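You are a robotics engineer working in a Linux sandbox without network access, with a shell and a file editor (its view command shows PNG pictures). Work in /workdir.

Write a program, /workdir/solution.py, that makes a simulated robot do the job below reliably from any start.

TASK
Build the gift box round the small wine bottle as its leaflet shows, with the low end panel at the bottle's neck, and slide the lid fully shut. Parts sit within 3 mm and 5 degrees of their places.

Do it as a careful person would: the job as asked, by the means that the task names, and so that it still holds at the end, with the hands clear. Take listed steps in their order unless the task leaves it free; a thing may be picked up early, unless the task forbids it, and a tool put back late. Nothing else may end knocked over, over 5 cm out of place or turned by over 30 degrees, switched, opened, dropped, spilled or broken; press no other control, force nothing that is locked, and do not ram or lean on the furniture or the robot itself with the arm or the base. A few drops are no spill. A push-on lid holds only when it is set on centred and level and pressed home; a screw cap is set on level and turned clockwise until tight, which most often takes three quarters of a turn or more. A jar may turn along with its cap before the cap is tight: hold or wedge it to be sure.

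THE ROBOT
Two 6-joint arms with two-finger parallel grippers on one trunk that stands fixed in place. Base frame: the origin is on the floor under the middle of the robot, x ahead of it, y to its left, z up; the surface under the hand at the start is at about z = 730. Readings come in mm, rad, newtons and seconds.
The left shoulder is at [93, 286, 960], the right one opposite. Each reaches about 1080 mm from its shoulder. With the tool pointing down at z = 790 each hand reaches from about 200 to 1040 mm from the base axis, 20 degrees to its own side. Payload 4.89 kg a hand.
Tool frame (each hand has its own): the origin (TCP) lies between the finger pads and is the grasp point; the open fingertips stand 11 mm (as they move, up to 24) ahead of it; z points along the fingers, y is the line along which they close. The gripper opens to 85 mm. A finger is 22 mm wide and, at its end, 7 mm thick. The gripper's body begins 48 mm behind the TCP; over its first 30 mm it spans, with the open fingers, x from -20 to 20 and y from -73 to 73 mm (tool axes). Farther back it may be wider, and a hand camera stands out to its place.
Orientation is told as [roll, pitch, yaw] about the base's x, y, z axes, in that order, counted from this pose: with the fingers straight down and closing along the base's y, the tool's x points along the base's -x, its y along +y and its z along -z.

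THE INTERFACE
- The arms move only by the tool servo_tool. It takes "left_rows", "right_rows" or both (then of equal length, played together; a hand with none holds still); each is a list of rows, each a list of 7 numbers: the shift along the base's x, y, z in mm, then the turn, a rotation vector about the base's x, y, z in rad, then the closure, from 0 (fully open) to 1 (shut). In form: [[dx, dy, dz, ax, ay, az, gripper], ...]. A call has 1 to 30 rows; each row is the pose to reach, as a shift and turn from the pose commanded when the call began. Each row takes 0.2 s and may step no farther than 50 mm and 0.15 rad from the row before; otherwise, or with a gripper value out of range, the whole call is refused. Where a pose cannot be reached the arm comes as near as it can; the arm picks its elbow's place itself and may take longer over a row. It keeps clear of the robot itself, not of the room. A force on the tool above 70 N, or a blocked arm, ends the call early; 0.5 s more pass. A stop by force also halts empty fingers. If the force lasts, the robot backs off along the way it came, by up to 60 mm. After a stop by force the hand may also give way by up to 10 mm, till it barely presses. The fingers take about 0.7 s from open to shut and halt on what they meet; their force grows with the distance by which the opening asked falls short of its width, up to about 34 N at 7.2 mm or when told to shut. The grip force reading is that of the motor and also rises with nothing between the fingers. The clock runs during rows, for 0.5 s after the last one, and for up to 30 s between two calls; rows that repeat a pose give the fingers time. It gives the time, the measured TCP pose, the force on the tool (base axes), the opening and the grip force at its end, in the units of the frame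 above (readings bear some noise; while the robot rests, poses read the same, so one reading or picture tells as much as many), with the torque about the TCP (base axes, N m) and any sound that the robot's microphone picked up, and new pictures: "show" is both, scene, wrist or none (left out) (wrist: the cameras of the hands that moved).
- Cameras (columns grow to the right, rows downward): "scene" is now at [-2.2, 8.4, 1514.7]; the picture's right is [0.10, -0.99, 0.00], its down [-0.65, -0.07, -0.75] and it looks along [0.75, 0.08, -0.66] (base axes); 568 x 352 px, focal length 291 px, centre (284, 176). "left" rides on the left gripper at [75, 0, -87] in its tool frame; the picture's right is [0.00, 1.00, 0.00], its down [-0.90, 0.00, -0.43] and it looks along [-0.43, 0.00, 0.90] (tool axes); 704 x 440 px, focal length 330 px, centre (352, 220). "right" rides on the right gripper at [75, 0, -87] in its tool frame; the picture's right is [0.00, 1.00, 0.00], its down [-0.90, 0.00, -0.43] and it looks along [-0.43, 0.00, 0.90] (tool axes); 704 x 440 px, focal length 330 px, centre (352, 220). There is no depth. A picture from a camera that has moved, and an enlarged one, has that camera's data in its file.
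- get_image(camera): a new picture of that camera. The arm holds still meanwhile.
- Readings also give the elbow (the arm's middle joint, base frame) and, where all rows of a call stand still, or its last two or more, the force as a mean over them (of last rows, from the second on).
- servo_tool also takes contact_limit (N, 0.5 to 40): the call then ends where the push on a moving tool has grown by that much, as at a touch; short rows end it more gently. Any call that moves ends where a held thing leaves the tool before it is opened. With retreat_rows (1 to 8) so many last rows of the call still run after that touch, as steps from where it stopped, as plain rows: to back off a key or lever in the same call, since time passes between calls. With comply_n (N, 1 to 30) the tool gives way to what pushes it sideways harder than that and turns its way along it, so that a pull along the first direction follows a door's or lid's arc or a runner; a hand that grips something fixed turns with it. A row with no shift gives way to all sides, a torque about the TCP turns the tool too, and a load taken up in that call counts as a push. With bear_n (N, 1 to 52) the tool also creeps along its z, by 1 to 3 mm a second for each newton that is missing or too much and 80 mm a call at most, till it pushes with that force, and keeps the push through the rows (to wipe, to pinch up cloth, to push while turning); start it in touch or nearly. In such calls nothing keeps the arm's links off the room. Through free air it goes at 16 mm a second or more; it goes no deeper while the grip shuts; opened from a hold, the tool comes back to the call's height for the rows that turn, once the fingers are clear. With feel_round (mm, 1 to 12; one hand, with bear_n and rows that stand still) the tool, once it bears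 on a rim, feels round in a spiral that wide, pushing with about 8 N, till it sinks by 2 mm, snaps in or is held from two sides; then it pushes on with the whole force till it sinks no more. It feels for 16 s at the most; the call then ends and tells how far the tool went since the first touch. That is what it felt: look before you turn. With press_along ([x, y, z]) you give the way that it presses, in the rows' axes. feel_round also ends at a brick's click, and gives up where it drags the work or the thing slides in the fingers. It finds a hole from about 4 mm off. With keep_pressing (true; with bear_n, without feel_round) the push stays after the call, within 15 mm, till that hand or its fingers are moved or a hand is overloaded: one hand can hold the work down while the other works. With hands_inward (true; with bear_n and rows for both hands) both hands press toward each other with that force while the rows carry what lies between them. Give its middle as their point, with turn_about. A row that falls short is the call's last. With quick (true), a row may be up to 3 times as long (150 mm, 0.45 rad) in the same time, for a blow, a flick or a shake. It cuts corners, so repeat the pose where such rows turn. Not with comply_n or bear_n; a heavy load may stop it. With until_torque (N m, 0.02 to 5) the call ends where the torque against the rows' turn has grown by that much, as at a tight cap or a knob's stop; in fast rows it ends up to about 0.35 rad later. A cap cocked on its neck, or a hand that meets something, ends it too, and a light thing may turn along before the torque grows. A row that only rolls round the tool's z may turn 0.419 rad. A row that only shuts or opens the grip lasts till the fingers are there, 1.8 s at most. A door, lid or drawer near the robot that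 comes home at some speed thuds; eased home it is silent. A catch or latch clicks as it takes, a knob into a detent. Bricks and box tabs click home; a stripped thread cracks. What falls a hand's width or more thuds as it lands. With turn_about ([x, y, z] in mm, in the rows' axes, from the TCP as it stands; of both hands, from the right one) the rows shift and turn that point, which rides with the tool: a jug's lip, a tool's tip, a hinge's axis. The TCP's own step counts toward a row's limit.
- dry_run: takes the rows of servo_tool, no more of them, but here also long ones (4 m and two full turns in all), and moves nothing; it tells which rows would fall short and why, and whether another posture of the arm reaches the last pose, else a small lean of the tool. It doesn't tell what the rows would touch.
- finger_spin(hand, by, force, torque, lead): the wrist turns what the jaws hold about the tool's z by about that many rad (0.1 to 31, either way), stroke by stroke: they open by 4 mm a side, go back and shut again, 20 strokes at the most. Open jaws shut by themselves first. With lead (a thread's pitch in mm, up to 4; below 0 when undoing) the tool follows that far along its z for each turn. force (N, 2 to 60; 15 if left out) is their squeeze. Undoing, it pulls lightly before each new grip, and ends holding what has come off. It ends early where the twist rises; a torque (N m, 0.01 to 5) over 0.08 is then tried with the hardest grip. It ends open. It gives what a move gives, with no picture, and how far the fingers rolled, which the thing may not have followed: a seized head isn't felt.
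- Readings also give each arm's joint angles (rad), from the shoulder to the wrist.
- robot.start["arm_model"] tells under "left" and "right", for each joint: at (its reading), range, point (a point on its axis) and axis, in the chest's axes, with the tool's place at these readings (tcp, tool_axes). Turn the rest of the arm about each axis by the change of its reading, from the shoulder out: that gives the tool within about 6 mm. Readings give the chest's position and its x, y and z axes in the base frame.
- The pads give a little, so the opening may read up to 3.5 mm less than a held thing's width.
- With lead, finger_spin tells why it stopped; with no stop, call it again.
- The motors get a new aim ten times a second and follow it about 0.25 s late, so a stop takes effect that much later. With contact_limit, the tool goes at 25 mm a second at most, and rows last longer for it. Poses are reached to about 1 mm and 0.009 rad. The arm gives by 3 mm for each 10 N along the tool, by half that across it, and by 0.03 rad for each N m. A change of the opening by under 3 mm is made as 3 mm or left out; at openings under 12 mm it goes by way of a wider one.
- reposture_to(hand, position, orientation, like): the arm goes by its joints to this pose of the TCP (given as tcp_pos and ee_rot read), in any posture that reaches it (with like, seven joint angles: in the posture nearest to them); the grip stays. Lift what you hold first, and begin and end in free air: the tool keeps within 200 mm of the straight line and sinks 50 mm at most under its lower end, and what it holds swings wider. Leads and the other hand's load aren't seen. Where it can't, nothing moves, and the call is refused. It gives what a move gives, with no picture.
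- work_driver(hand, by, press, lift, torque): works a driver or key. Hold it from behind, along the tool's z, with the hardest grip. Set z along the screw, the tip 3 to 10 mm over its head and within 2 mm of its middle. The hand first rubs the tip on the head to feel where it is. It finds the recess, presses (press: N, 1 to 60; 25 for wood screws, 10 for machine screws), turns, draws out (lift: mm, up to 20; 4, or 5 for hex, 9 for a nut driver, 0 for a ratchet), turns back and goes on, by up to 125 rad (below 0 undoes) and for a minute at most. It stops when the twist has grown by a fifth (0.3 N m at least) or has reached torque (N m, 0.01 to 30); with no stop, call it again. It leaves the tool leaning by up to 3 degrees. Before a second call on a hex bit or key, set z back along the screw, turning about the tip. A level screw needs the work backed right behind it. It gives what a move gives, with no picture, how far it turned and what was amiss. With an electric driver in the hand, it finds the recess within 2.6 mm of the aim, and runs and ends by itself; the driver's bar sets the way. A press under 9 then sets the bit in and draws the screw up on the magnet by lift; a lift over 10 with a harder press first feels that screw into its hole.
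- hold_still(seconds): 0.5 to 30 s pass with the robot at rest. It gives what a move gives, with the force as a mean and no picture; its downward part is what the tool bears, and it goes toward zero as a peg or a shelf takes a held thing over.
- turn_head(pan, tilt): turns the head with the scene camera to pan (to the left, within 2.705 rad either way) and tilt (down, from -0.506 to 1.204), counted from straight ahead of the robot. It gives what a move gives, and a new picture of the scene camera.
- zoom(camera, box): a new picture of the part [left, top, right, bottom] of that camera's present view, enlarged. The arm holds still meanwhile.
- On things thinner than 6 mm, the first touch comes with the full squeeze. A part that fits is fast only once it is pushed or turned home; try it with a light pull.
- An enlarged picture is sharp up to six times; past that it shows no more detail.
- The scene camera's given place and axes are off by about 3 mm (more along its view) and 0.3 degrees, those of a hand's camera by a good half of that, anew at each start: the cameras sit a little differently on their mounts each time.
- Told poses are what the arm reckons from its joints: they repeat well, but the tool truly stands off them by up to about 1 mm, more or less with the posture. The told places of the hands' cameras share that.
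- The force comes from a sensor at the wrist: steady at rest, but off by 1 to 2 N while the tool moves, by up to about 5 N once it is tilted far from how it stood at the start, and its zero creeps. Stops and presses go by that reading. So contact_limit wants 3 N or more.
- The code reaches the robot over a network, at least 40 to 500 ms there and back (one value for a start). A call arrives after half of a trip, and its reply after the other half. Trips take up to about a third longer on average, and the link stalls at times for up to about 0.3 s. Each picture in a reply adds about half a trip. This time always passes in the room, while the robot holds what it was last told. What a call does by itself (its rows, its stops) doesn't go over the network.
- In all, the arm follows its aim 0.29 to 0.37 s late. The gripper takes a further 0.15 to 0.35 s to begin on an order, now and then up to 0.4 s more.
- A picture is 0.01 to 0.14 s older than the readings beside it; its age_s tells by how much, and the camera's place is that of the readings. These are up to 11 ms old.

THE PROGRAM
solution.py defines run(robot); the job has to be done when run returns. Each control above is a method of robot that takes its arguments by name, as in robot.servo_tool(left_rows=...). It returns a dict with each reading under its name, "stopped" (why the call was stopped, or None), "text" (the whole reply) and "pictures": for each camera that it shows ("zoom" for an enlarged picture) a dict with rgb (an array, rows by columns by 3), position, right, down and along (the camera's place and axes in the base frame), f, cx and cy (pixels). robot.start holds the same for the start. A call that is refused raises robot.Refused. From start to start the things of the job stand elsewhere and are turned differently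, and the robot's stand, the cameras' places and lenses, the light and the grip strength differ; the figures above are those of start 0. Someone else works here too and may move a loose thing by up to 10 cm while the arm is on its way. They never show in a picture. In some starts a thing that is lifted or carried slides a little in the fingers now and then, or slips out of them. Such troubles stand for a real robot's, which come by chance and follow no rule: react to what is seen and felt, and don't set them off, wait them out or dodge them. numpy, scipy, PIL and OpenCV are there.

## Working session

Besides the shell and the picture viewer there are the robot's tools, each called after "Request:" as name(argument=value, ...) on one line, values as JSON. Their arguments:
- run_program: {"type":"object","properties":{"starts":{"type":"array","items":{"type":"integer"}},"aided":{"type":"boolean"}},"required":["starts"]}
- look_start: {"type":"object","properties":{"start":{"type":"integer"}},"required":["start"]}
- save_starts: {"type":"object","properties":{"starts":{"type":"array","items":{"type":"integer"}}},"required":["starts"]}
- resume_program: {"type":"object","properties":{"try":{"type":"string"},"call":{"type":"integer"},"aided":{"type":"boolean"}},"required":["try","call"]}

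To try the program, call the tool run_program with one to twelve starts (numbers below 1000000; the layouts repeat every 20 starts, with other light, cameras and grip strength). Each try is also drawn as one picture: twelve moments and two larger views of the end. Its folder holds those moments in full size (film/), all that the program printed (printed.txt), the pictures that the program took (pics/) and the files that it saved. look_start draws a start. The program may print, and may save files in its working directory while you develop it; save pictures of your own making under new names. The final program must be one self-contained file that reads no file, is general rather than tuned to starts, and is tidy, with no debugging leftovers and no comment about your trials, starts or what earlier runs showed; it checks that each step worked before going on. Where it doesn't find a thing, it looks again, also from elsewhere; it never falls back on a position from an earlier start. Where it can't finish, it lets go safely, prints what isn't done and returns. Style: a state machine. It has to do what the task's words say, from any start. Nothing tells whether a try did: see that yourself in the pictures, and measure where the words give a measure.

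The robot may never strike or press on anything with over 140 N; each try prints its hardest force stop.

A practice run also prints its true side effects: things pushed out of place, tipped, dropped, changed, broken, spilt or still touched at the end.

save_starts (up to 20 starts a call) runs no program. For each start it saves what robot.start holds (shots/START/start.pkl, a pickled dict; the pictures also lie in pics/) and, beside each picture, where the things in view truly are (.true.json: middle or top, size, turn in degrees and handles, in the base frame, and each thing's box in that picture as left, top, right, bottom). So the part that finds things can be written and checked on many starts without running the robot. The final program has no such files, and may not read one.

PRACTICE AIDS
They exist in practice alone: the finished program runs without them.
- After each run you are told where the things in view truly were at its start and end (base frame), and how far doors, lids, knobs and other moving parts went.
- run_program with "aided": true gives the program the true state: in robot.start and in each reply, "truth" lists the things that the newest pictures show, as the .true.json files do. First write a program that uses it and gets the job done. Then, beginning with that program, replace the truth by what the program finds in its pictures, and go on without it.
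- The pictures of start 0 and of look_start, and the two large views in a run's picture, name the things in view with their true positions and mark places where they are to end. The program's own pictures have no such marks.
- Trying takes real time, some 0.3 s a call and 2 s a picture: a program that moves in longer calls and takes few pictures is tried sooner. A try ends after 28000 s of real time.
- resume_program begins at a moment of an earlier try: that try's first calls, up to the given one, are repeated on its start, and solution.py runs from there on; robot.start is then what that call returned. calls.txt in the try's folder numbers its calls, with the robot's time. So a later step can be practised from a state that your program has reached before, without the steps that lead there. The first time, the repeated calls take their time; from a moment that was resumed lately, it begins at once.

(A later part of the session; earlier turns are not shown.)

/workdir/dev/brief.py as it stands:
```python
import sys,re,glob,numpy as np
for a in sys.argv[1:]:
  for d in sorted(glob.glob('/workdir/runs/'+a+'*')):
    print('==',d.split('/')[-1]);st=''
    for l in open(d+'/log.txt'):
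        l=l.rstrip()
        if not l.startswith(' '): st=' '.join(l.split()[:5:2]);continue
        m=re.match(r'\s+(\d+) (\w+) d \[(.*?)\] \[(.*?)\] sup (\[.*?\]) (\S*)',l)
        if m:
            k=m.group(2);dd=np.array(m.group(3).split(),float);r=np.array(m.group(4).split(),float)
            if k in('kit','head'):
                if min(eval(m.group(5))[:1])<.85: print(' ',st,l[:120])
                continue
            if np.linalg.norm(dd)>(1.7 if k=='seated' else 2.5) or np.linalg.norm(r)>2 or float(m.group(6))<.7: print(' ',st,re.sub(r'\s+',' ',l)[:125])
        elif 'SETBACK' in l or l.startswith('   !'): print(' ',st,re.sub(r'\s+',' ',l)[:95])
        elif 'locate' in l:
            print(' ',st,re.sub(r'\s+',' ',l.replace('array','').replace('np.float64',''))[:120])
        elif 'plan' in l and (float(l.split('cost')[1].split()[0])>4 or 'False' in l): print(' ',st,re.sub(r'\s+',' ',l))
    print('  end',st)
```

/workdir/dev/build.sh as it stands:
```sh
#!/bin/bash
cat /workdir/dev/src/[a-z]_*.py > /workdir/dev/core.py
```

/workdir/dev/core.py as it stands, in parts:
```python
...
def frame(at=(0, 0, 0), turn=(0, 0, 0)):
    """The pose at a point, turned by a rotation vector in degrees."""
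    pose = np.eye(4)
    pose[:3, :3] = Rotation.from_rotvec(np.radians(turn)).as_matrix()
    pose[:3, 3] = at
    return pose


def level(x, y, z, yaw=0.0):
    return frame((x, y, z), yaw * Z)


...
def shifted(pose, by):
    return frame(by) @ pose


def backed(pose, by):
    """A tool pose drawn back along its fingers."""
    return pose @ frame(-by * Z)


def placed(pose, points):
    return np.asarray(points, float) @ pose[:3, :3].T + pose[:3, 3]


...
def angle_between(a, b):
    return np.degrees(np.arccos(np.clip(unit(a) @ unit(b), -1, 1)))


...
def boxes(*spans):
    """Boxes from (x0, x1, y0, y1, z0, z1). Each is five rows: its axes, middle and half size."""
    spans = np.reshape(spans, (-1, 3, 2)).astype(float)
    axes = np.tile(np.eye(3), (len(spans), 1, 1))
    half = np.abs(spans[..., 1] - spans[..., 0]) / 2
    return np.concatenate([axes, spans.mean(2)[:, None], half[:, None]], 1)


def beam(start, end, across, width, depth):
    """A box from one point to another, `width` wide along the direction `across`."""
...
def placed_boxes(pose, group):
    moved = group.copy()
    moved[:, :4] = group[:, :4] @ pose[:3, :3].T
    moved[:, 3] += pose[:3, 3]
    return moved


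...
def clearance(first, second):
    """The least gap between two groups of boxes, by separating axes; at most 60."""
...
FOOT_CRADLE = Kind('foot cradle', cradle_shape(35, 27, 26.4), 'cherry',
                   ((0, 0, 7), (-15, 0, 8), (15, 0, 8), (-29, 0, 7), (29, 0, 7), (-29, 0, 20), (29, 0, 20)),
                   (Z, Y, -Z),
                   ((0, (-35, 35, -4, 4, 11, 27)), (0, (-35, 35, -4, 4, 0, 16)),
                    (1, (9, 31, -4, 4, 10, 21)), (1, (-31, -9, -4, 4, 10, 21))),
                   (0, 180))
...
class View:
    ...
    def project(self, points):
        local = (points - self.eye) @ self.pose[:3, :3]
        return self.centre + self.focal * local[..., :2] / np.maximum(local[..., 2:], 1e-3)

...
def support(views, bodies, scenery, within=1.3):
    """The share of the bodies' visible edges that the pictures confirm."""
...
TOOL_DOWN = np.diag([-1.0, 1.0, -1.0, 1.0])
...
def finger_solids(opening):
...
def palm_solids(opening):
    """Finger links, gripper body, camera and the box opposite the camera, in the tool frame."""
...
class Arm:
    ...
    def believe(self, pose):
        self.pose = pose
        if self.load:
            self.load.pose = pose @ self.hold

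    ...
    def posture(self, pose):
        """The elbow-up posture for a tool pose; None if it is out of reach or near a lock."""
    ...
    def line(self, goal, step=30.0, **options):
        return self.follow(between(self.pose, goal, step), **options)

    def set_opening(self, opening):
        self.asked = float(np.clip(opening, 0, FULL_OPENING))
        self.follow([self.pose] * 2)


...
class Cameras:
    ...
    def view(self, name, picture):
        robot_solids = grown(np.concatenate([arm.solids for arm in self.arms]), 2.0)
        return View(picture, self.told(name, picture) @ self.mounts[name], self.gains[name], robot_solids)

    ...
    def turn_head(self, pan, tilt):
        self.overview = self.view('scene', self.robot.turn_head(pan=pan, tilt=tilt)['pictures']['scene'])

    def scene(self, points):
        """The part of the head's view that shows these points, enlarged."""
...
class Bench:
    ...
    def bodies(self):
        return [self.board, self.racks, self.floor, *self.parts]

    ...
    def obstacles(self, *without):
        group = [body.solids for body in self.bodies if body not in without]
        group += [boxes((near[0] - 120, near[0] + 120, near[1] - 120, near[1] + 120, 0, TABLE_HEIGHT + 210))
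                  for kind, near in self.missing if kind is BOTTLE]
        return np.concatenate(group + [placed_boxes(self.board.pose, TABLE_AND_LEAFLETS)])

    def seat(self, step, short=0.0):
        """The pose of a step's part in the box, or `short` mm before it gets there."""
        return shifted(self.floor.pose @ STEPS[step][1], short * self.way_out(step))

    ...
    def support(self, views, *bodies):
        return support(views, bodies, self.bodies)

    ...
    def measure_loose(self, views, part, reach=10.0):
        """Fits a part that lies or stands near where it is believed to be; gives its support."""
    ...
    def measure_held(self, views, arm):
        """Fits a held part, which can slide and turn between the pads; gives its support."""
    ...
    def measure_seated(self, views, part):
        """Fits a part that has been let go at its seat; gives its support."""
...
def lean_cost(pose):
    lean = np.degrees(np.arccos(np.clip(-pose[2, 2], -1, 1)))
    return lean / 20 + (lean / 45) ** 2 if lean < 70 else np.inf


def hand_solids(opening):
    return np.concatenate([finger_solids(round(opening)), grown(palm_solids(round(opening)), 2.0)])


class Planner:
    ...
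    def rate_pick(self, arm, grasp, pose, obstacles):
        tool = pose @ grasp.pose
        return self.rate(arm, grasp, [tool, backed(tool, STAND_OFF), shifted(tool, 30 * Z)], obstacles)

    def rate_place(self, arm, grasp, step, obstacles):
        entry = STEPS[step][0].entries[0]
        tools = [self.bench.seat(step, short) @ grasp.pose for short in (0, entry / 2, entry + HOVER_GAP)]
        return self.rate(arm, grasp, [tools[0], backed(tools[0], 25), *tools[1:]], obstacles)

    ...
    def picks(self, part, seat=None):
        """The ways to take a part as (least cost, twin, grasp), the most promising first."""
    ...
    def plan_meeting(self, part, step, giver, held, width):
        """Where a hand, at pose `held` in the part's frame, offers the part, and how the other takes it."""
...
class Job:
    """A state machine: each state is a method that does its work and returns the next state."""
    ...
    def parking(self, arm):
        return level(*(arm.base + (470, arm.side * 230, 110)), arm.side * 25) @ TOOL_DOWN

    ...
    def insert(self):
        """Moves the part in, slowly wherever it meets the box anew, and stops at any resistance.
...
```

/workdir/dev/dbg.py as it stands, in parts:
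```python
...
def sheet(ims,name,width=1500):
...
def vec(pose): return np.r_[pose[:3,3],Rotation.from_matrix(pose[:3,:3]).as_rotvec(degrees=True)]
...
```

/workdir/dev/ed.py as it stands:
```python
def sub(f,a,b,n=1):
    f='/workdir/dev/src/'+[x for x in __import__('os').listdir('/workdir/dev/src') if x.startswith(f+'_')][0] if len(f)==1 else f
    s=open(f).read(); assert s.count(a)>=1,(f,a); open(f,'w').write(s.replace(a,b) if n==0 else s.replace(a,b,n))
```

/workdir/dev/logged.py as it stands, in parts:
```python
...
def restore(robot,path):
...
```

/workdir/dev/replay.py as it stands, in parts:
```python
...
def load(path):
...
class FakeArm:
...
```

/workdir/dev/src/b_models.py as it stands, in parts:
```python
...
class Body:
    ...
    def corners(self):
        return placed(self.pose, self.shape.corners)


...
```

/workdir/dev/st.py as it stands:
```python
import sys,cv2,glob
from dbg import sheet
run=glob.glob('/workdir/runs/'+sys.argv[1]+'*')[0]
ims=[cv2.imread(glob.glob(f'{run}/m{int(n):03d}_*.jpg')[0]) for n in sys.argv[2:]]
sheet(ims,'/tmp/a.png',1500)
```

View /workdir/start0/pics/000_scene.png

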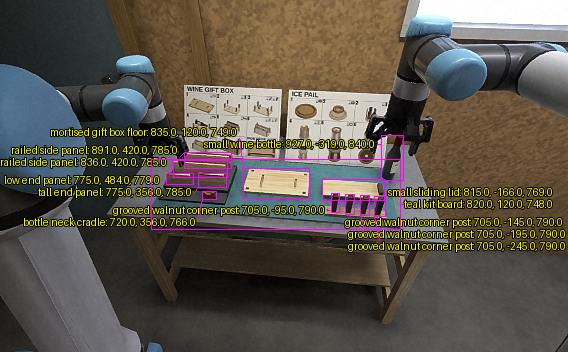

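```bash
cd /workdir && ls runs && ls runs/019_start2 | head -30 && cat dev/dbg.py && python3 dev/brief.py 019
```

```text
002_start1
003_start1
004_start1
005_start1
006_start1
007_start1
008_start13
009_start13
010_start13
011_start15
011_start2
012_start2
013_start1
014_start1
015_start5
016_start5
017_start5
018_start5
019_start0
019_start13
019_start2
019_start7
calls.txt
cp135.pkl
cp150.pkl
cp167.pkl
cp184.pkl
cp199.pkl
cp214.pkl
cp229.pkl
cp24.pkl
cp259.pkl
cp41.pkl
cp57.pkl
cp72.pkl
cp95.pkl
film
film.png
log.txt
m001_kit.jpg
m001_kit.pkl
m002_kit.jpg
m002_kit.pkl
m003_kit.jpg
m003_kit.pkl
m004_head.jpg
m004_head.pkl
m005_locate.jpg
m005_locate.pkl
m006_locate.jpg
m006_locate.pkl
m007_loose.jpg
import cv2,numpy as np
from core import *
def overlay(view,bodies,scenery,scale=2,crop=None,gain=1.0):
    im=np.clip(view.image*gain,0,255).astype(np.uint8)[:,:,::-1]
    im=cv2.resize(im,None,fx=scale,fy=scale,interpolation=cv2.INTER_CUBIC)
    for t in traces_of([view],bodies,scenery) if bodies else []:
        t.match(2);m=t.misses()
        for p,s,e in zip(t.pixels,t.strength,m):
            c=(0,255,0) if s>0 and abs(e)<1.3 else (0,0,255)
            q=((p+0.5)*scale-0.5).round().astype(int)
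            cv2.circle(im,tuple(map(int,q)),1 if scale>=1.5 else 0,c,-1)
    if crop is not None:
        x0,y0,x1,y1=(np.array(crop)*scale).astype(int);im=im[max(y0,0):y1,max(x0,0):x1]
    return im
def around(view,bodies,pad=15):
    px=view.project(np.concatenate([b.corners for b in bodies]))
    return [*np.clip(px.min(0)-pad,0,view.size),*np.clip(px.max(0)+pad,0,view.size)]
def sheet(ims,name,width=1500):
    rows=[];row=[];w=0
    for im in ims:
        if im.size==0: continue
        if im.shape[1]>width: im=cv2.resize(im,None,fx=width/im.shape[1],fy=width/im.shape[1],interpolation=cv2.INTER_AREA)[:,:width]
        if w+im.shape[1]>width: rows.append(row);row=[];w=0
        row.append(im);w+=im.shape[1]+4
    rows.append(row)
    H=sum(max(i.shape[0] for i in r)+4 for r in rows)
    M=np.zeros((H,width,3),np.uint8);y=0
    for r in rows:
        x=0
        for i in r: M[y:y+i.shape[0],x:x+i.shape[1]]=i;x+=i.shape[1]+4
        y+=max(i.shape[0] for i in r)+4
    cv2.imwrite(name,M)
def vec(pose): return np.r_[pose[:3,3],Rotation.from_matrix(pose[:3,:3]).as_rotvec(degrees=True)]
def layouts():
    import re
    L={};s=None
    for line in open('/workdir/tab.txt'):
        if line.startswith('---'): s=int(line.split()[1]);L[s]={};continue
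        m=re.match(r'\s+([a-z ]+?)\s+\[(.*?)\] \[(.*?)\] (\S+) (\S+)',line)
        if m: L[s][m.group(1)]=(np.array(eval(m.group(2))),float(m.group(4)),float(m.group(5)))
    for s in L: L[s]['K']=L[s]['small sliding lid'][0]+[20,286,-13]
    return L
class FakeRobot:
    def __init__(s,n):
        import pickle
        s.start=pickle.load(open(f'/workdir/shots/{n}/start.pkl','rb'))
== 019_start0
  calibrate 0 3  5 locate bottle (([ 944.5, -324. , 826.5]), ([-0., -0., 1.]), (172.0)) 0.88 0.4s
  calibrate 0 3  6 locate foot cradle (([705.9, 349.4, 767. ]), ([-0., -0., -1.]), (60.0)) 0.48 0.9s
  search 0 24  7 locate foot cradle (([703.8, 365.3, 767. ]), ([-0., -0., -1.]), (116.0)) 0.39 0.5s
  search 0 24  8 locate foot cradle (([951.4, 361.6, 754. ]), ([-0., -0., 1.]), (122.0)) 0.91 0.3s
  insert 0 37  ! 38 stopped in row 11 (left hand): the force on the tool changed by as much as was asked; the
  insert 2 71  ! 72 stopped in row 11 (left hand): the force on the tool changed by as much as was asked; the
  choose 3 94  SETBACK no grasp suits the foot cradle
  choose 4 94  SETBACK no grasp suits the foot cradle
  choose 4 94  SETBACK no grasp suits the foot cradle
  choose 4 94  SETBACK no grasp suits the foot cradle
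  choose 4 94  SETBACK no grasp suits the foot cradle
  choose 4 94  SETBACK no grasp suits the foot cradle
  choose 4 94  SETBACK no grasp suits the foot cradle
  end choose 4 94
== 019_start13
  calibrate 0 3  5 locate bottle (([ 774.3, -596.5, 755.6]), ([-0., -1., -0.]), (-1.0)) 0.76 0.5s
  calibrate 0 3  6 locate foot cradle (([531.4, 101.7, 755.1]), ([ 0., -0., 1.]), (-144.0)) 0.95 1.0s
  carry 3 75  ! 76 stopped in row 6 (right hand): the held thing left the tool; the commanded pose is now th
  carry 3 75  SETBACK the corner post has slipped out of the fingers
  search 3 77  17 locate corner post (([ 564.6, -277.7, 764.6]), ([ 0.1, 1. , -0. ]), (-6.0)) 0.92 4.0s
  choose 3 79  plan corner post right cost 12.0 [ 0. -20.3 69.4] [ 0. 0.9 -0.4] w 18.0 38.0 True
  insert 3 89  ! 90 stopped in row 11 (right hand): the force on the tool changed by as much as was asked; th
  align 4 104  22 held d [-0.3 -0.2 -3.2] [-0.5 -0. 0.1] sup [0.97, 0.25] 0.97 at [683.6 28.7 788. ] 0.1s
  insert 4 107  ! 108 stopped in row 10 (left hand): the force on the tool changed by as much as was asked; th
  insert 4 107  ! 110 stopped in row 3 (left hand): the force on the tool changed by as much as was asked; the
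  insert 4 107  SETBACK the foot cradle sticks 7 mm before its seat
  insert 4 115  ! 116 stopped in row 10 (left hand): the force on the tool changed by as much as was asked; th
  approach 6 138  28 loose d [ 0.2 -0. -0.2] [-1.2 0. 0.8] sup [0.66, 0.59] 0.62 at [ 774.5 -596.5 755.4] 0.1s
  insert 7 165  ! 166 stopped in row 19 (left hand): the force on the tool changed by as much as was asked; th
  insert 7 165  ! 168 stopped in row 3 (left hand): the force on the tool changed by as much as was asked; the
  insert 7 165  SETBACK the side panel sticks 34 mm before its seat
  align 7 170  33 held d [ 0.4 12.8 7.4] [20.9 -0.3 -0.3] sup [0.92, 0.49] 0.61 at [732.5 -17.7 856.5] 0.2s
  align 7 170  34 held d [-0. -5.4 -2.9] [2.1 0. 0. ] sup [0.99, 0.92] 0.95 at [731.3 -35. 847.2] 0.2s
  insert 7 179  ! 180 stopped in row 12 (left hand): the force on the tool changed by as much as was asked; th
  inspect 7 184  36 seated d [ 0.1 -0.1 -4.2] [ 0.2 0.2 -0.4] sup [0.47, 0.46] 0.47 at [731.4 -31.2 790.1] 0.1s
  inspect 7 184  SETBACK the side panel does not sit right
  approach 7 187  37 loose d [-13.9 -10.1 -0.1] [-0.1 0. -9.4] sup [0.32, 0.35] 0.34 at [717.4 -41.3 790. ] 0.1s
  approach 7 187  SETBACK the side panel is not where it was
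  search 7 190  38 locate side panel (([642.9, -36.5, 763.6]), ([ 1., -0., -0.]), (88.0)) 0.56 3.1s
  search 7 190  39 locate side panel (([704.9, -19.6, 793.6]), ([ 0., -0., -1.]), (-91.0)) 0.75 3.5s
  choose 7 194  SETBACK no grasp suits the side panel
  choose 7 194  SETBACK no grasp suits the side panel
  end choose 7 194
== 019_start2
  calibrate 0 3  5 locate bottle (([ 708.6, -506.9, 757.3]), ([ 0., -1., -0.]), (2.0)) 0.75 0.4s
  calibrate 0 3  6 locate foot cradle (([538. , 461.1, 756.9]), ([-0., -0., 1.]), (100.0)) 0.96 1.3s
  insert 0 34  ! 35 stopped in row 12 (left hand): the force on the tool changed by as much as was asked; the
  insert 3 82  ! 83 stopped in row 11 (right hand): the force on the tool changed by as much as was asked; th
  insert 3 82  ! 85 stopped in row 4 (right hand): the force on the tool changed by as much as was asked; the
  insert 3 82  SETBACK the corner post sticks 6 mm before its seat
  choose 3 95  plan foot cradle left cost 5.5 [ 0. -5.1 31.2] [ 0. 0.4 -0.9] w 70.0 85.0 True
  insert 4 106  ! 107 stopped in row 11 (left hand): the force on the tool changed by as much as was asked; th
  insert 4 106  ! 109 stopped in row 4 (left hand): the force on the tool changed by as much as was asked; the
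  insert 4 106  SETBACK the foot cradle sticks 8 mm before its seat
  insert 4 114  ! 115 stopped in row 11 (left hand): the force on the tool changed by as much as was asked; th
  insert 4 114  ! 117 stopped in row 4 (left hand): the force on the tool changed by as much as was asked; the
  insert 4 114  SETBACK the foot cradle sticks 7 mm before its seat
  insert 4 122  ! 123 stopped in row 10 (left hand): the force on the tool changed by as much as was asked; th
  insert 4 122  ! 125 stopped in row 4 (left hand): the force on the tool changed by as much as was asked; the
  insert 4 122  SETBACK the foot cradle sticks 8 mm before its seat
  approach 6 151  29 loose d [ 0.9 -0.7 -0.5] [-0.4 -0. 1.3] sup [0.53, 0.69] 0.63 at [ 709.5 -507.5 756.8] 0.1s
  end finish 12 259
== 019_start7
  calibrate 0 3  5 locate bottle (([ 992.3, -322.3, 842.1]), ([-0., 0., 1.]), (136.0)) 0.92 0.5s
  calibrate 0 3  6 locate foot cradle (([ 743.3, -138.9, 771.6]), ([-0., 0., -1.]), (-7.0)) 0.55 3.0s
  search 0 24  7 locate foot cradle (([769.6, 317.3, 770.6]), ([-0., -0., -1.]), (83.0)) 0.33 0.3s
  search 0 24  8 locate foot cradle (([995. , 332.6, 757.6]), ([-0., -0., 1.]), (-104.0)) 0.94 0.3s
  choose 0 27  plan corner post left cost 6.4 [ 0. -5.7 74.8] [ 0. 0.4 -0.9] w 18.0 38.0 True
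  choose 3 90  plan foot cradle left cost 5.7 [ 0. 1.3 29.1] [ 0. -0.1 -1. ] w 70.0 85.0 True
  choose 4 107  plan neck cradle left cost 4.4 [ 0. 4.9 37.8] [ 0. -0.4 -0.9] w 44.0 64.0 True
  choose 5 122  plan bottle right cost 8.7 [ 0. 6. 84.] [ 0. -0.7 -0.7] w 52.0 72.0 True
  approach 6 123  27 loose d [0. 0.2 0.3] [ 0.3 -0.1 -5.6] sup [0.7, 0.84] 0.8 at [ 992.3 -322.1 842.4] 0.1s
  choose 6 139  plan side panel left cost 7.5 [ 6. 5. 77.4] [-0.5 0. -0.9] w 16.0 36.0 True
  align 7 149  30 box d [0.8 2.9 0.5] [0. 0. 0.1] sup [0.81, 0.92] 0.89 at [884. 71.5 751.1] 0.3s
  choose 9 188  plan low end panel left cost 6.1 [-8. 0. 74.3] [ 0.4 0. -0.9] w 6.0 26.0 True
  insert 10 198  ! 199 stopped in row 11 (left hand): the force on the tool changed by as much as was asked; th
  insert 10 198  ! 201 stopped in row 4 (left hand): the force on the tool changed by as much as was asked; the
  insert 10 198  ! 203 stopped in row 3 (left hand): the force on the tool changed by as much as was asked; the
  insert 10 198  ! 205 stopped in row 3 (left hand): the force on the tool changed by as much as was asked; the
  insert 10 198  SETBACK the low end panel sticks 67 mm before its seat
  align 10 207  41 held d [-7. 0.1 3.6] [ 0.3 11.4 0. ] sup [0.94, 1.0] 0.96 at [876.4 -39. 882.3] 0.1s
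  align 10 207  42 held d [ 2.6 -0.1 -1. ] [-0. -0.3 -0. ] sup [0.94, 0.0] 0.94 at [886. -38. 878.6] 0.1s
  end finish 12 248
```

```bash
cd /workdir/dev && cat > cpl.py <<'E'
from replay import *
import logged,time
class R:
    Refused=Exception
    def __init__(s,run): s.start=pickle.load(open(run+'/start.pkl','rb'))
def job_at(cp):
    cwd=os.getcwd();os.chdir('/tmp')
    tap,job=logged.restore(R(os.path.dirname(cp)),cp);os.chdir(cwd)
    for a in job.arms: a.believe(job.parking(a))
    return job
E
cat > /tmp/p1.py <<'E'
import sys; sys.path.insert(0,'/workdir/dev')
from cpl import *
job=job_at('/workdir/runs/019_start0/cp94.pkl');b=job.bench;P=job.planner
part=[p for p in b.parts if p.kind is FOOT_CRADLE][0];print(vec(part.pose),vec(b.floor.pose))
obs=b.obstacles(part);t=time.time();n=0
for least,twin,g in P.picks(part):
    for arm in job.arms[:1]:
        c,o=P.rate_pick(arm,g,part.pose@level(0,0,0,twin),obs)
        if c<np.inf:
            n+=1
            if n<25: print(round(least,1),twin,g.pose[:3,3],g.pose[:3,2],g.width,round(c,1),o,[round(P.rate_place(arm,g,4,obs)[0],1)],round(lean_cost(b.seat(4)@g.pose),1), bool(P.plan_meeting(part,4,arm,g.pose,g.width)))
print(n,time.time()-t)
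E
python3 /tmp/p1.py; grep -n "foot" ../tab.txt | head -20
```

```text
[951.4 361.6 740.5  -0.   -0.1 121.8] [834.  120.4 754.5   0.1   0.1   0.1]
0 1.30670166015625
2:    bottle foot cradle         [952.0, 361.0, 756.0] [70.0, 8.0, 27.0] 122.0 0 [742.0, 769.0] []
17:    bottle foot cradle         [548.0, 511.0, 744.0] [70.0, 8.0, 27.0] 97.0 0 [730.0, 757.0] []
34:    bottle foot cradle         [538.0, 462.0, 756.0] [70.0, 8.0, 27.0] -80.0 0 [742.0, 769.0] []
51:    bottle foot cradle         [568.0, 161.0, 756.0] [70.0, 8.0, 27.0] -30.0 0 [742.0, 769.0] []
68:    bottle foot cradle         [629.0, 113.0, 756.0] [70.0, 8.0, 27.0] -58.0 0 [742.0, 769.0] []
83:    bottle foot cradle         [495.0, 433.0, 734.0] [70.0, 8.0, 27.0] 78.0 90 [730.0, 738.0] []
100:    bottle foot cradle         [622.0, 377.0, 734.0] [70.0, 8.0, 27.0] 19.0 90 [730.0, 738.0] []
116:    bottle foot cradle         [996.0, 333.0, 756.0] [70.0, 8.0, 27.0] -104.0 0 [742.0, 769.0] []
130:    bottle foot cradle         [621.0, 230.0, 756.0] [70.0, 8.0, 27.0] -111.0 0 [742.0, 769.0] []
145:    bottle foot cradle         [642.0, 177.0, 756.0] [70.0, 8.0, 27.0] -40.0 0 [742.0, 769.0] []
162:    bottle foot cradle         [736.0, 369.0, 756.0] [70.0, 8.0, 27.0] 103.0 0 [742.0, 769.0] []
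175:    bottle foot cradle         [570.0, 545.0, 734.0] [70.0, 8.0, 27.0] 165.0 90 [730.0, 738.0] []
191:    bottle foot cradle         [687.0, 450.0, 756.0] [70.0, 8.0, 27.0] -80.0 0 [742.0, 769.0] []
206:    bottle foot cradle         [532.0, 102.0, 756.0] [70.0, 8.0, 27.0] 36.0 0 [742.0, 769.0] []
223:    bottle foot cradle         [597.0, 222.0, 744.0] [70.0, 8.0, 27.0] 84.0 0 [730.0, 757.0] []
240:    bottle foot cradle         [793.0, 262.0, 756.0] [70.0, 8.0, 27.0] -73.0 0 [742.0, 769.0] []
256:    bottle foot cradle         [840.0, 68.0, 756.0] [70.0, 8.0, 27.0] 86.0 0 [742.0, 769.0] []
273:    bottle foot cradle         [658.0, 17.0, 756.0] [70.0, 8.0, 27.0] -163.0 0 [742.0, 769.0] []
288:    bottle foot cradle         [594.0, 94.0, 734.0] [70.0, 8.0, 27.0] 80.0 90 [730.0, 738.0] []
303:    bottle foot cradle         [582.0, 336.0, 734.0] [70.0, 8.0, 27.0] 121.0 90 [730.0, 738.0] []
```

```bash
cd /workdir/dev && cat > /tmp/p1.py <<'E'
import sys; sys.path.insert(0,'/workdir/dev')
from cpl import *
job=job_at('/workdir/runs/019_start0/cp94.pkl');b=job.bench;P=job.planner
part=[p for p in b.parts if p.kind is FOOT_CRADLE][0]
obs=b.obstacles(part);arm=job.arms[0];R=[]
for least,twin,g in P.picks(part):
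    tool=part.pose@level(0,0,0,twin)@g.pose
    if arm.posture(tool) is None: continue
    gs=[P.gap(arm,t,w,obs) for w in (g.width,g.width+10) for t in (tool,backed(tool,65),shifted(tool,30*Z))]
    hs=[clearance(placed_boxes(tool,hand_solids(g.width+10)),o) for o in [x.solids for x in b.bodies if x is not part]+[placed_boxes(b.board.pose,TABLE_AND_LEAFLETS)]]
    R.append((min(gs[:5]),least,twin,g.pose[:3,3],tool[:3,2],tool[:3,0],g.width,np.array(gs),np.argmin(hs),round(min(hs),1)))
R.sort(key=lambda r:-r[0])
for r in R[:12]: print(round(r[1],1),*r[2:])
print([(i,getattr(x,'kind',None) and x.kind.name) for i,x in enumerate(y for y in b.bodies if y is not part)])
E
python3 /tmp/p1.py
```

```text
4.1 0 [-20.    0.   36.5] [ 0.  0. -1.] [ 0.5 -0.8  0. ] 8.0 [-0.6 37.  19.9 -0.6 37.  18.3] 8 -0.6
4.1 0 [-20.    0.   36.5] [ 0.  0. -1.] [-0.5  0.8 -0. ] 8.0 [-0.6 37.  19.9 -0.6 37.  18.3] 8 -0.6
3.4 180 [20.   0.  36.5] [ 0.  0. -1.] [-0.5  0.8 -0. ] 8.0 [-0.6 37.  19.9 -0.6 37.  18.3] 8 -0.6
3.4 180 [20.   0.  36.5] [ 0.  0. -1.] [ 0.5 -0.8  0. ] 8.0 [-0.6 37.  19.9 -0.6 37.  18.3] 8 -0.6
4.0 180 [20.   0.  37.5] [ 0.  0. -1.] [-0.5  0.8 -0. ] 8.0 [-0.4 37.5 20.6 -0.6 37.5 19. ] 8 -0.6
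4.0 180 [20.   0.  37.5] [ 0.  0. -1.] [ 0.5 -0.8  0. ] 8.0 [-0.4 37.5 20.6 -0.6 37.5 19. ] 8 -0.6
4.7 0 [-20.    0.   37.5] [ 0.  0. -1.] [ 0.5 -0.8  0. ] 8.0 [-0.4 37.5 20.6 -0.6 37.5 19. ] 8 -0.6
4.7 0 [-20.    0.   37.5] [ 0.  0. -1.] [-0.5  0.8 -0. ] 8.0 [-0.4 37.5 20.6 -0.6 37.5 19. ] 8 -0.6
2.3 0 [-20.    0.   33.5] [ 0.  0. -1.] [ 0.5 -0.8  0. ] 8.0 [-1.6 35.6 17.8 -1.6 35.6 16.3] 8 -1.6
2.3 0 [-20.    0.   33.5] [ 0.  0. -1.] [-0.5  0.8 -0. ] 8.0 [-1.6 35.6 17.8 -1.6 35.6 16.3] 8 -1.6
1.6 180 [20.   0.  33.5] [ 0.  0. -1.] [-0.5  0.8 -0. ] 8.0 [-1.6 35.6 17.8 -1.6 35.6 16.3] 8 -1.6
1.6 180 [20.   0.  33.5] [ 0.  0. -1.] [ 0.5 -0.8  0. ] 8.0 [-1.6 35.6 17.8 -1.6 35.6 16.3] 8 -1.6
[(0, None), (1, None), (2, None), (3, 'corner post'), (4, 'corner post'), (5, 'corner post'), (6, 'corner post'), (7, 'neck cradle'), (8, 'side panel'), (9, 'side panel'), (10, 'tall end panel'), (11, 'low end panel'), (12, 'lid'), (13, 'bottle')]
```

```bash
cd /workdir/dev && python3 - <<'E'
from ed import sub
sub('d','''    group = [boxes((-20, 20, -73, 73, -80, -48), (-38, 38, -38, 38, -200, -76),
                   (62, 100, -16, 16, -122, -81), (-57, -30, -25, 25, -130, -78))]
    for s in (-1, 1):
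        group.append(beam((0, s * (inner + 14), tip - 38), (0, s * 66, -56), X, 28, 16))
        group.append(beam((0, s * (inner + 8), tip - 42), (0, s * 14, -72), X, 39, 12))
    return np.concatenate(group)''','''    swing = 0.57 - np.arcsin((inner - 6.2) / 57.15)
    links = [((inner + 12, tip - 36), (inner + 27, tip - 59), 28), ((inner + 8, tip - 43), (13, -84), 39),
             ((inner + 23, tip - 52), (31 + 33 * np.cos(swing), -95 + 32 * np.sin(swing)), 28)]
    group = [boxes((-20, 20, -42, 42, -90, -66), (-38, 38, -43, 43, -200, -76), (-14, 14, -62, 62, -100, -72),
                   (62, 100, -16, 16, -122, -81), (-57, -30, -25, 25, -130, -78))]
    for s, (start, end, width) in itertools.product((-1, 1), links):
        group.append(beam((0, s * start[0], start[1]), (0, s * end[0], end[1]), X, width, 13))
    return np.concatenate(group)''')
E
bash build.sh; cat > /tmp/p2.py <<'E'
import sys; sys.path.insert(0,'/workdir/dev')
from replay import *
import glob
ims=[]
for f in sorted(glob.glob('/workdir/runs/019_start2/m*_held.pkl')):
    views,b,args=load(f);v=views[1];part=b.bodies[args[0]];tool=args[1]
    ang=angle_between(tool[:3,0],tool[:3,3]-v.eye);print(f[-13:],part.kind.name,round(ang),v.project(placed(tool,[(0,0,-90)])))
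E
python3 /tmp/p2.py
```

```text
m008_held.pkl corner post 100 [[118.3 -42.7]]
m011_held.pkl corner post 139 [[456.  -43.4]]
m014_held.pkl corner post 133 [[98.6 13.5]]
m017_held.pkl corner post 88 [[456.   16.7]]
m018_held.pkl corner post 88 [[455.4  19.6]]
m021_held.pkl foot cradle 81 [[251.   34.5]]
m022_held.pkl foot cradle 81 [[253.7  37.2]]
m023_held.pkl foot cradle 81 [[250.7  34.9]]
m024_held.pkl foot cradle 81 [[254.9  34.5]]
m027_held.pkl neck cradle 90 [[395.8  19.8]]
m030_held.pkl bottle 95 [[253.4  11. ]]
m033_held.pkl side panel 95 [[280.7 -81.7]]
m036_held.pkl side panel 85 [[271.9 -57.1]]
m039_held.pkl tall end panel 138 [[ 98.  -27.2]]
m042_held.pkl low end panel 140 [[458.1 -49.4]]
m045_held.pkl lid 134 [[560.9  43.3]]
m046_held.pkl lid 134 [[558.6  23.4]]
m047_held.pkl lid 135 [[541.6  -3. ]]
m048_held.pkl lid 135 [[479.6  -6.1]]
```

```bash
cd /workdir && cp solution.py dev/shim.py && cat > solution.py <<'E'
import sys; sys.path.insert(0,'/workdir/dev')
from dbg import *
def wire(view,group,scale=1.5):
    im=cv2.resize(np.clip(view.image*1.8,0,255).astype(np.uint8)[:,:,::-1],None,fx=scale,fy=scale,interpolation=cv2.INTER_CUBIC)
    for c in corners(group):
        p=((view.project(c)+.5)*scale-.5).round().astype(int)
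        cv2.polylines(im,[cv2.convexHull(p)],True,(0,255,0),1)
    return im
def run(robot):
    job=Job(robot);a=job.arms[0]
    a.line(frame((520,60,1050),40*-Y)@TOOL_DOWN@frame(turn=0*Z) if 0 else frame((480,60,1000),(0,25,0))@TOOL_DOWN)
    job.cameras.turn_head(0,0.75);ims=[]
    for o in (85,44,8):
        a.set_opening(o);a.set_opening(o)
        g=placed_boxes(a.pose,np.concatenate([finger_solids(round(a.opening)),palm_solids(round(a.opening))]))
        v=job.cameras.scene(placed(a.pose,[(0,-85,20),(0,85,-110)]));ims.append(wire(v,g,1.3))
    sheet(ims,'/tmp/a.png',1500)
E
```

```text
(no output)
```

Request:
run_program(starts=[1])

```text
start 1: the program ran to its end; ended at 16 s after 11 calls; force stops 0; side effects: none; picture: runs/020_start1/film.png
truly, at the start (base frame, mm): grooved walnut corner post middle [605.0, -95.0, 790.0], turned 0.0 degrees; grooved walnut corner post middle [605.0, -145.0, 790.0], turned -90.0 degrees; grooved walnut corner post middle [605.0, -195.0, 790.0], turned -90.0 degrees; grooved walnut corner post middle [605.0, -245.0, 790.0], turned -180.0 degrees; railed side panel middle [736.0, 420.0, 785.0], turned -90.0 degrees; railed side panel middle [791.0, 420.0, 785.0], turned -90.0 degrees; tall end panel middle [675.0, 356.0, 785.0], turned -90.0 degrees; low end panel middle [675.0, 484.0, 779.0], turned -90.0 degrees; bottle neck cradle middle [620.0, 356.0, 766.0], turned -90.0 degrees; bottle foot cradle middle [548.0, 511.0, 744.0], turned 97.0 degrees; small wine bottle middle [808.0, -300.0, 840.0], turned 78.0 degrees; small sliding lid middle [715.0, -166.0, 769.0], turned -90.0 degrees; teal kit board middle [720.0, 120.0, 748.0], turned -90.0 degrees; gift box leaflet middle [989.0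, 345.0, 863.0], turned -90.0 degrees; mortised gift box floor middle [735.0, 120.0, 749.0], turned -90.0 degrees; ice pail leaflet middle [989.0, -105.0, 863.0], turned -90.0 degrees
truly, at the end (base frame, mm): grooved walnut corner post middle [605.0, -95.0, 790.0], turned 0.0 degrees; grooved walnut corner post middle [605.0, -145.0, 790.0], turned -90.0 degrees; grooved walnut corner post middle [605.0, -195.0, 790.0], turned -90.0 degrees; grooved walnut corner post middle [605.0, -245.0, 790.0], turned -180.0 degrees; railed side panel middle [736.0, 420.0, 785.0], turned -90.0 degrees; railed side panel middle [791.0, 420.0, 785.0], turned -90.0 degrees; tall end panel middle [675.0, 356.0, 785.0], turned -90.0 degrees; low end panel middle [675.0, 484.0, 779.0], turned -90.0 degrees; bottle neck cradle middle [620.0, 356.0, 766.0], turned -90.0 degrees; bottle foot cradle middle [548.0, 511.0, 744.0], turned 97.0 degrees; small wine bottle middle [808.0, -300.0, 840.0], turned 78.0 degrees; small sliding lid middle [715.0, -166.0, 769.0], turned -90.0 degrees; mortised gift box floor middle [735.0, 120.0, 749.0], turned -90.0 degrees; teal kit board middle [720.0, 120.0, 748.0], turned -90.0 degrees; ice pail leaflet middle [989.0, -105.0, 863.0], turned -90.0 degrees
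```

View /tmp/a.png

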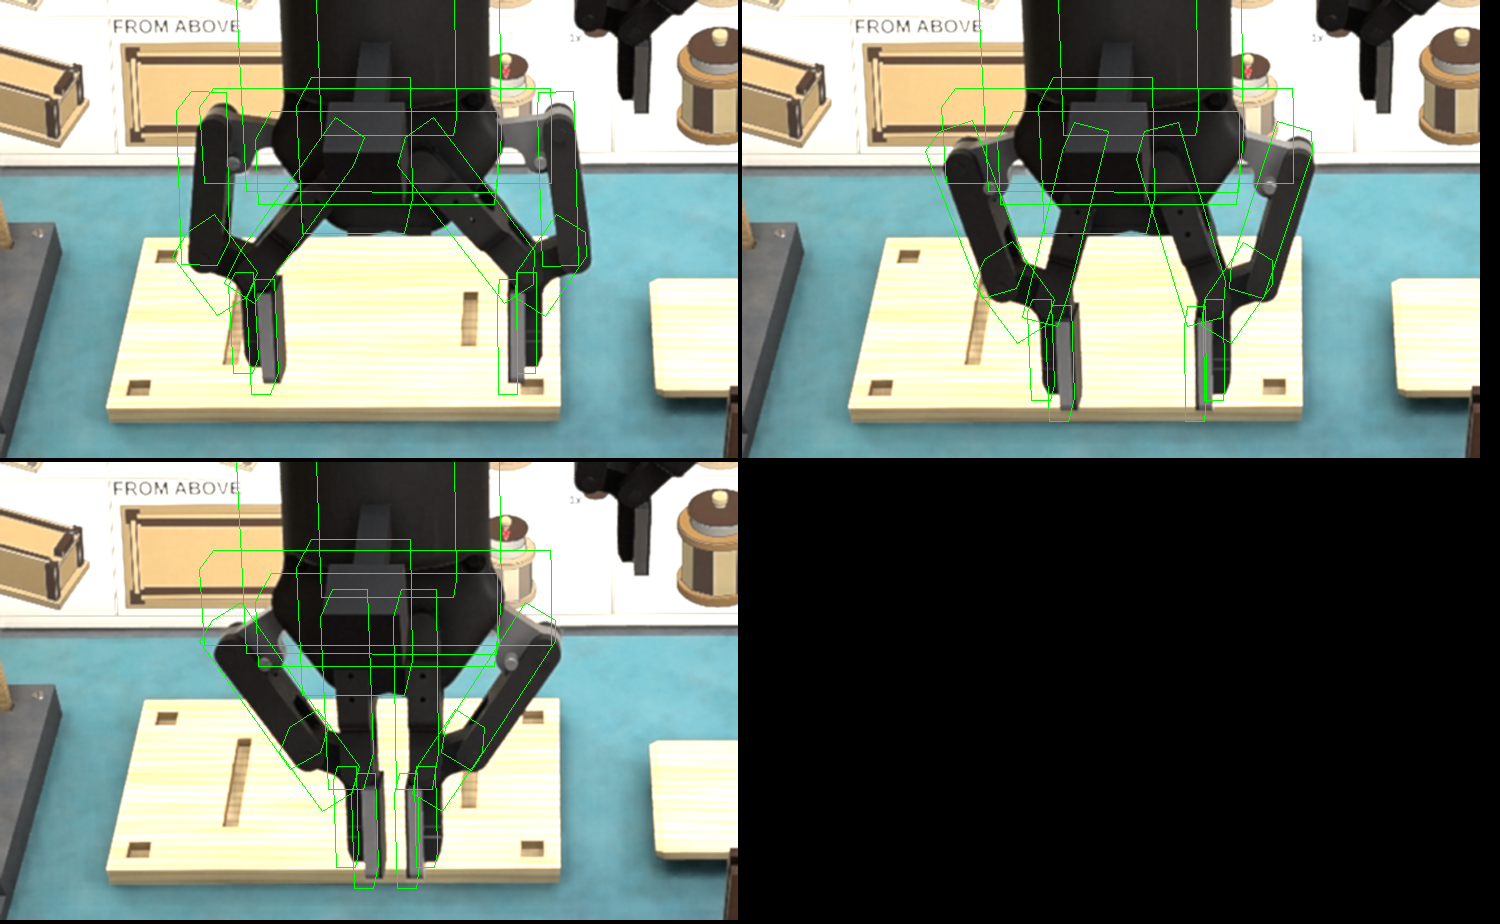

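```bash
cd /workdir/dev && cp shim.py ../solution.py && python3 - <<'E'
from ed import sub
sub('d','''    group = [boxes((-20, 20, -42, 42, -90, -66), (-38, 38, -43, 43, -200, -76), (-14, 14, -62, 62, -100, -72),
                   (62, 100, -16, 16, -122, -81), (-57, -30, -25, 25, -130, -78))]''','''    group = [boxes((-20, 20, -30, 30, -80, -48), (-20, 20, -64, 64, -96, -64), (-38, 38, -40, 40, -200, -76),
                   (62, 100, -16, 16, -122, -81), (-57, -30, -25, 25, -130, -78))]''')
sub('d','''((inner + 12, tip - 36), (inner + 27, tip - 59), 28)''','''((inner + 12, tip - 38), (inner + 27, tip - 57), 28)''')
E
bash build.sh; python3 /tmp/p1.py | head -5; cat t6.py
```

```text
4.7 0 [-20.    0.   37.5] [ 0.  0. -1.] [ 0.5 -0.8  0. ] 8.0 [13.5 38.4 28.2 12.6 41.2 24.7] 8 12.6
4.7 0 [-20.    0.   37.5] [ 0.  0. -1.] [-0.5  0.8 -0. ] 8.0 [13.5 38.4 28.2 12.6 41.2 24.7] 8 12.6
4.0 180 [20.   0.  37.5] [ 0.  0. -1.] [-0.5  0.8 -0. ] 8.0 [13.5 38.4 28.2 12.6 41.2 24.7] 8 12.6
4.0 180 [20.   0.  37.5] [ 0.  0. -1.] [ 0.5 -0.8  0. ] 8.0 [13.5 38.4 28.2 12.6 41.2 24.7] 8 12.6
4.1 0 [-20.    0.   36.5] [ 0.  0. -1.] [ 0.5 -0.8  0. ] 8.0 [12.5 37.4 27.7 12.2 40.2 24.1] 8 12.2
import sys,pickle,time; sys.path.insert(0,'/workdir/dev')
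from dbg import *
np.set_printoptions(precision=0,suppress=True,linewidth=180)
L=layouts()
def world(s,flip=0):
    K=level(*L[s]['K']);b=Bench(K)
    c,yaw,tilt=L[s]['bottle foot cradle']
    p=level(0,0,0,yaw+flip)@laid(FOOT_CRADLE.shape,Y if tilt>45 else Z);p=shifted(p,c-placed(p,FOOT_CRADLE.shape.middle)+.0*Z);b.parts.append(Part(FOOT_CRADLE,p))
    if tilt<45: p[2,3]=round(c[2]-13.5-.4)
    c,yaw,tilt=L[s]['small wine bottle']
    p=frame(turn=90*X) if tilt>45 else np.eye(4);b.parts.append(Part(BOTTLE,shifted(p,c-placed(p,BOTTLE.shape.middle))))
    return b
if __name__=='__main__':
  for s in map(int,sys.argv[1:]):
    j=Job(FakeRobot(s%100));b=world(s%100,180*(s//100));P=Planner(b,j.arms);out=[];t0=time.time()
    for a in j.arms: a.believe(j.parking(a))
    for n,(kind,seat) in enumerate(STEPS):
        seat=b.floor.pose@seat
        cands=[p for p in b.parts if p.kind is kind and p.step is None]
        pls=[pl for pl in (P.plan(p,seat) for p in cands) if pl]
        pl=min(pls,key=lambda p:p.cost) if pls else P.plan_fetch(cands[0],seat)
        part=pl.part if pl else cands[0]
        if pl is None: out.append(f'{kind.name[:4]}:NONE')
        else:
            pick=part.pose@level(0,0,0,pl.twin)@pl.grasp.pose
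            out.append(f'{kind.name[:2]}:{pl.arm.name[0]}{angle_between(pick[:3,2],-Z):.0f}c{pl.cost:.0f}')
            a=pl.arm;a.opening=pl.opening;ok=[P.way(a,backed(pick,STAND_OFF)) is not None]
            part.pose=part.pose@level(0,0,0,pl.twin);a.believe(pick);a.carry(part);a.believe(shifted(pick,30*Z));a.opening=pl.grasp.width
            if not pl.direct:
                tool,p2=P.plan_meeting(part,seat,a,pl.grasp.pose,pl.grasp.width)
                ok.append(P.way(a,tool) is not None);a.believe(tool);t=p2.arm;t.opening=p2.opening
                ok.append(P.way(t,backed(part.pose@p2.grasp.pose,STAND_OFF)) is not None)
                t.believe(part.pose@p2.grasp.pose);t.carry(part);a.carry(None);a.believe(backed(tool,STAND_OFF));ok.append(P.way(a,j.parking(a)) is not None);a.believe(j.parking(a))
                a=t;pl=p2;a.opening=pl.grasp.width;out[-1]+=f'>{pl.cost:.0f}{pl.grasp.pose[:3,3]}'
            place=seat@pl.grasp.pose
            ok.append(P.way(a,run_up(kind,seat)[0]@pl.grasp.pose) is not None)
            a.believe(place);a.carry(None);a.believe(backed(place,25));ok.append(P.way(a,j.parking(a)) is not None);a.believe(j.parking(a))
            if not all(ok): out[-1]+='!'+''.join(str(int(o)) for o in ok)
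        part.pose=seat;part.step=n
    print(s,' '.join(out),round(time.time()-t0),flush=True)
```

```bash
cd /workdir/dev && cat > /tmp/p3.py <<'E'
import sys; sys.path.insert(0,'/workdir/dev')
from replay import *
import glob
for run in ('019_start13','019_start2','019_start7'):
  for f in sorted(glob.glob(f'/workdir/runs/{run}/m0[012]*.pkl')):
    tag=f.split('_')[-1][:-4]
    if tag not in('held','seated','loose'): continue
    vs,B,args=pickle.load(open(f,'rb'))
    if args[0] is None or B[args[0]][0]!='corner post': continue
    views,b,args=load(f);part=b.bodies[args[0]]
    if tag=='held': b.measure_held(views,FakeArm(args[1],part))
    elif tag=='seated': b.measure_seated(views,part)
    else: b.measure_loose(views,part)
    p0=part.pose;o=[]
    for v in ([views[0]],[views[1]]):
        r=[]
        for yaw in (0,90,180,270):
            part.pose=p0@level(0,0,0,yaw);r.append(b.support(v,part))
        o.append(np.array(r)*100)
    print(run[4:],f.split('/')[-1][:-4],o[0].round().astype(int),o[1].round().astype(int))
E
python3 /tmp/p3.py
```

```text
start13 m007_loose [94 85 75 87] [78 59 50 71]
start13 m008_held [85 77 59 71] [74 69 70 75]
start13 m009_seated [94 83 75 88] [85 74 72 84]
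start13 m010_loose [90 78 63 78] [94 88 61 71]
start13 m011_held [79 73 59 68] [79 86 90 79]
start13 m012_seated [92 82 66 80] [82 83 74 74]
start13 m013_loose [100  90  61  68] [79 54 42 59]
start13 m014_held [98 88 59 68] [79 87 66 64]
start13 m015_seated [95 85 56 64] [85 85 61 63]
start13 m016_loose [100  88  62  72] [76 51 43 60]
start13 m018_loose [78 76 88 89] [87 67 70 86]
start13 m019_held [81 66 80 92] [68 52 67 88]
start13 m020_seated [87 76 86 95] [77 58 73 99]
start2 m007_loose [92 84 74 84] [89 62 51 79]
start2 m008_held [78 72 54 63] [74 75 75 74]
start2 m009_seated [90 79 70 83] [88 83 74 82]
start2 m010_loose [92 83 65 76] [85 79 54 64]
start2 m011_held [84 77 61 71] [93 92 87 89]
start2 m012_seated [89 79 69 81] [90 81 71 84]
start2 m013_loose [99 87 61 71] [88 60 41 59]
start2 m014_held [91 84 55 60] [82 85 50 52]
start2 m015_seated [94 85 61 68] [81 84 56 59]
start2 m016_loose [93 82 55 65] [83 58 44 59]
start2 m017_held [97 86 52 59] [88 68 63 85]
start2 m018_held [100  86  53  63] [91 71 66 89]
start2 m019_seated [94 84 60 68] [100  73  61  89]
start7 m009_loose [100  88  67  76] [97 68 48 60]
start7 m010_held [95 83 52 61] [81 74 79 87]
start7 m011_seated [100  90  67  75] [81 69 73 85]
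start7 m012_loose [89 81 67 78] [92 84 59 70]
start7 m013_held [94 87 71 80] [84 82 90 91]
start7 m014_seated [95 86 74 85] [93 91 91 94]
start7 m015_loose [100  75  65  87] [86 66 61 81]
start7 m016_held [93 58 48 80] [62 71 48 45]
start7 m017_seated [99 70 63 91] [79 86 57 56]
start7 m018_loose [71 64 46 52] [97 68 52 70]
start7 m019_held [98 86 49 58] [100  73  69 100]
start7 m020_seated [94 82 58 68] [98 72 61 87]
```

```bash
cd /workdir/dev && awk '/choose step 9/,/choose step 10/' ../runs/019_start7/log.txt | cut -c1-170; python3 st.py 019_start7 40 41 42
```

```text
choose step 9 call 188 t 433 real 321
   plan low end panel left cost 6.1 [-8.   0.  74.3] [ 0.4  0.  -0.9] w 6.0 26.0 True
approach step 10 call 188 t 433 real 323
   39 loose d [ 0.8  0.5 -0.6] [0.3 0.2 0.1] sup [1.0, 0.9] 0.95 at [824.6 434.  780.5] 0.0s
grip step 10 call 191 t 439 real 327
     f [825.  426.2 822.4] [-1.9 -0.5  1.6] [ -3. -25.  -9.]
   opening 5.9
lift step 10 call 193 t 446 real 330
     f [824.8 426.2 863.1] [-2.8 -0.1  0.8] [ -6. -38. -15.]
carry step 10 call 194 t 449 real 333
align step 10 call 195 t 454 real 338
   39 box d [-1.   0.   0.6] [ 0.1 -0.1  0.1] sup [0.95, 0.85] 0.89 at [883.1  69.6 751.9] 0.5s
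   40 held d [ 0.1 -0.3  0.2] [-0.2 -0.   0.1] sup [1.0, 0.65] 0.88 at [884.  -38.4 888.4] 0.1s
     f [875.7 -38.7 930.4] [ 0.9 -1.1  0.6] [15. 19.  3.]
insert step 10 call 198 t 457 real 341
   ! 199 stopped in row 11 (left hand): the force on the tool changed by as much as was asked; the commanded pose now lies on the []
     f [875.8 -38.7 906.5] [ 0.6 -1.1  0.6] [15. 13.  4.]
   ! 201 stopped in row 4 (left hand): the force on the tool changed by as much as was asked; the commanded pose now lies on the  []
     f [875.9 -38.5 903.5] [ 0.4 -1.3  0. ] [19.  8.  5.]
   ! 203 stopped in row 3 (left hand): the force on the tool changed by as much as was asked; the commanded pose now lies on the  []
     f [876.  -38.7 900.9] [ 0.5 -1.5  0.4] [21. 12.  6.]
   ! 205 stopped in row 3 (left hand): the force on the tool changed by as much as was asked; the commanded pose now lies on the  []
     f [876.2 -38.8 899.3] [ 0.5 -1.4  0.1] [20.  9.  5.]
  SETBACK the low end panel sticks 67 mm before its seat
recover step 10 call 206 t 469 real 352
     f [876.1 -38.6 920.9] [ 0.2 -1.4  0. ] [19.  6.  4.]
align step 10 call 207 t 471 real 353
   40 box d [ 0.1  0.3 -0.4] [ 0.  -0.   0.1] sup [0.85, 0.81] 0.86 at [883.2  69.9 751.5] 0.5s
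   41 held d [-7.   0.1  3.6] [ 0.3 11.4  0. ] sup [0.94, 1.0] 0.96 at [876.4 -39.  882.3] 0.1s
     f [875.7 -37.7 917.2] [-0.4 -2.4  0.9] [30.  7. 17.]
   41 box d [-0.6 -0.  -0.1] [-0. -0.  0.] sup [0.5, 0.85] 0.87 at [882.6  69.9 751.4] 0.3s
   42 held d [ 2.6 -0.1 -1. ] [-0.  -0.3 -0. ] sup [0.94, 0.0] 0.94 at [886.  -38.  878.6] 0.1s
     f [872.6 -38.7 917.2] [ 0.2 -2.4  0.6] [30. 12. 15.]
insert step 10 call 213 t 476 real 359
     f [872.7 -38.4 829. ] [ 2.5 -2.5  1.7] [29. -4. 15.]
   short -0.4
release step 10 call 214 t 482 real 366
inspect step 10 call 216 t 486 real 369
   42 box d [-0.2 -0.2 -0. ] [ 0.  -0.  -0.1] sup [0.97, 0.81] 0.85 at [882.5  69.6 751.4] 0.3s
   43 seated d [-0.   0.  -0.5] [-0.2  0.   0.3] sup [1.0, 0.0] 1.0 at [882.5 -38.5 789.6] 0.1s
   built [(2, 0.7, 46), (0, 0.8, 69), (3, 1.0, 86), (1, 0.9, 90), (5, 0.0, 0), (8, 0.9, 115), (7, 0.8, 214), (9, 0.5, 9), (6, 0.7, 35), (4, 0.0, 0)]
choose step 10 call 218 t 486 real 370
```

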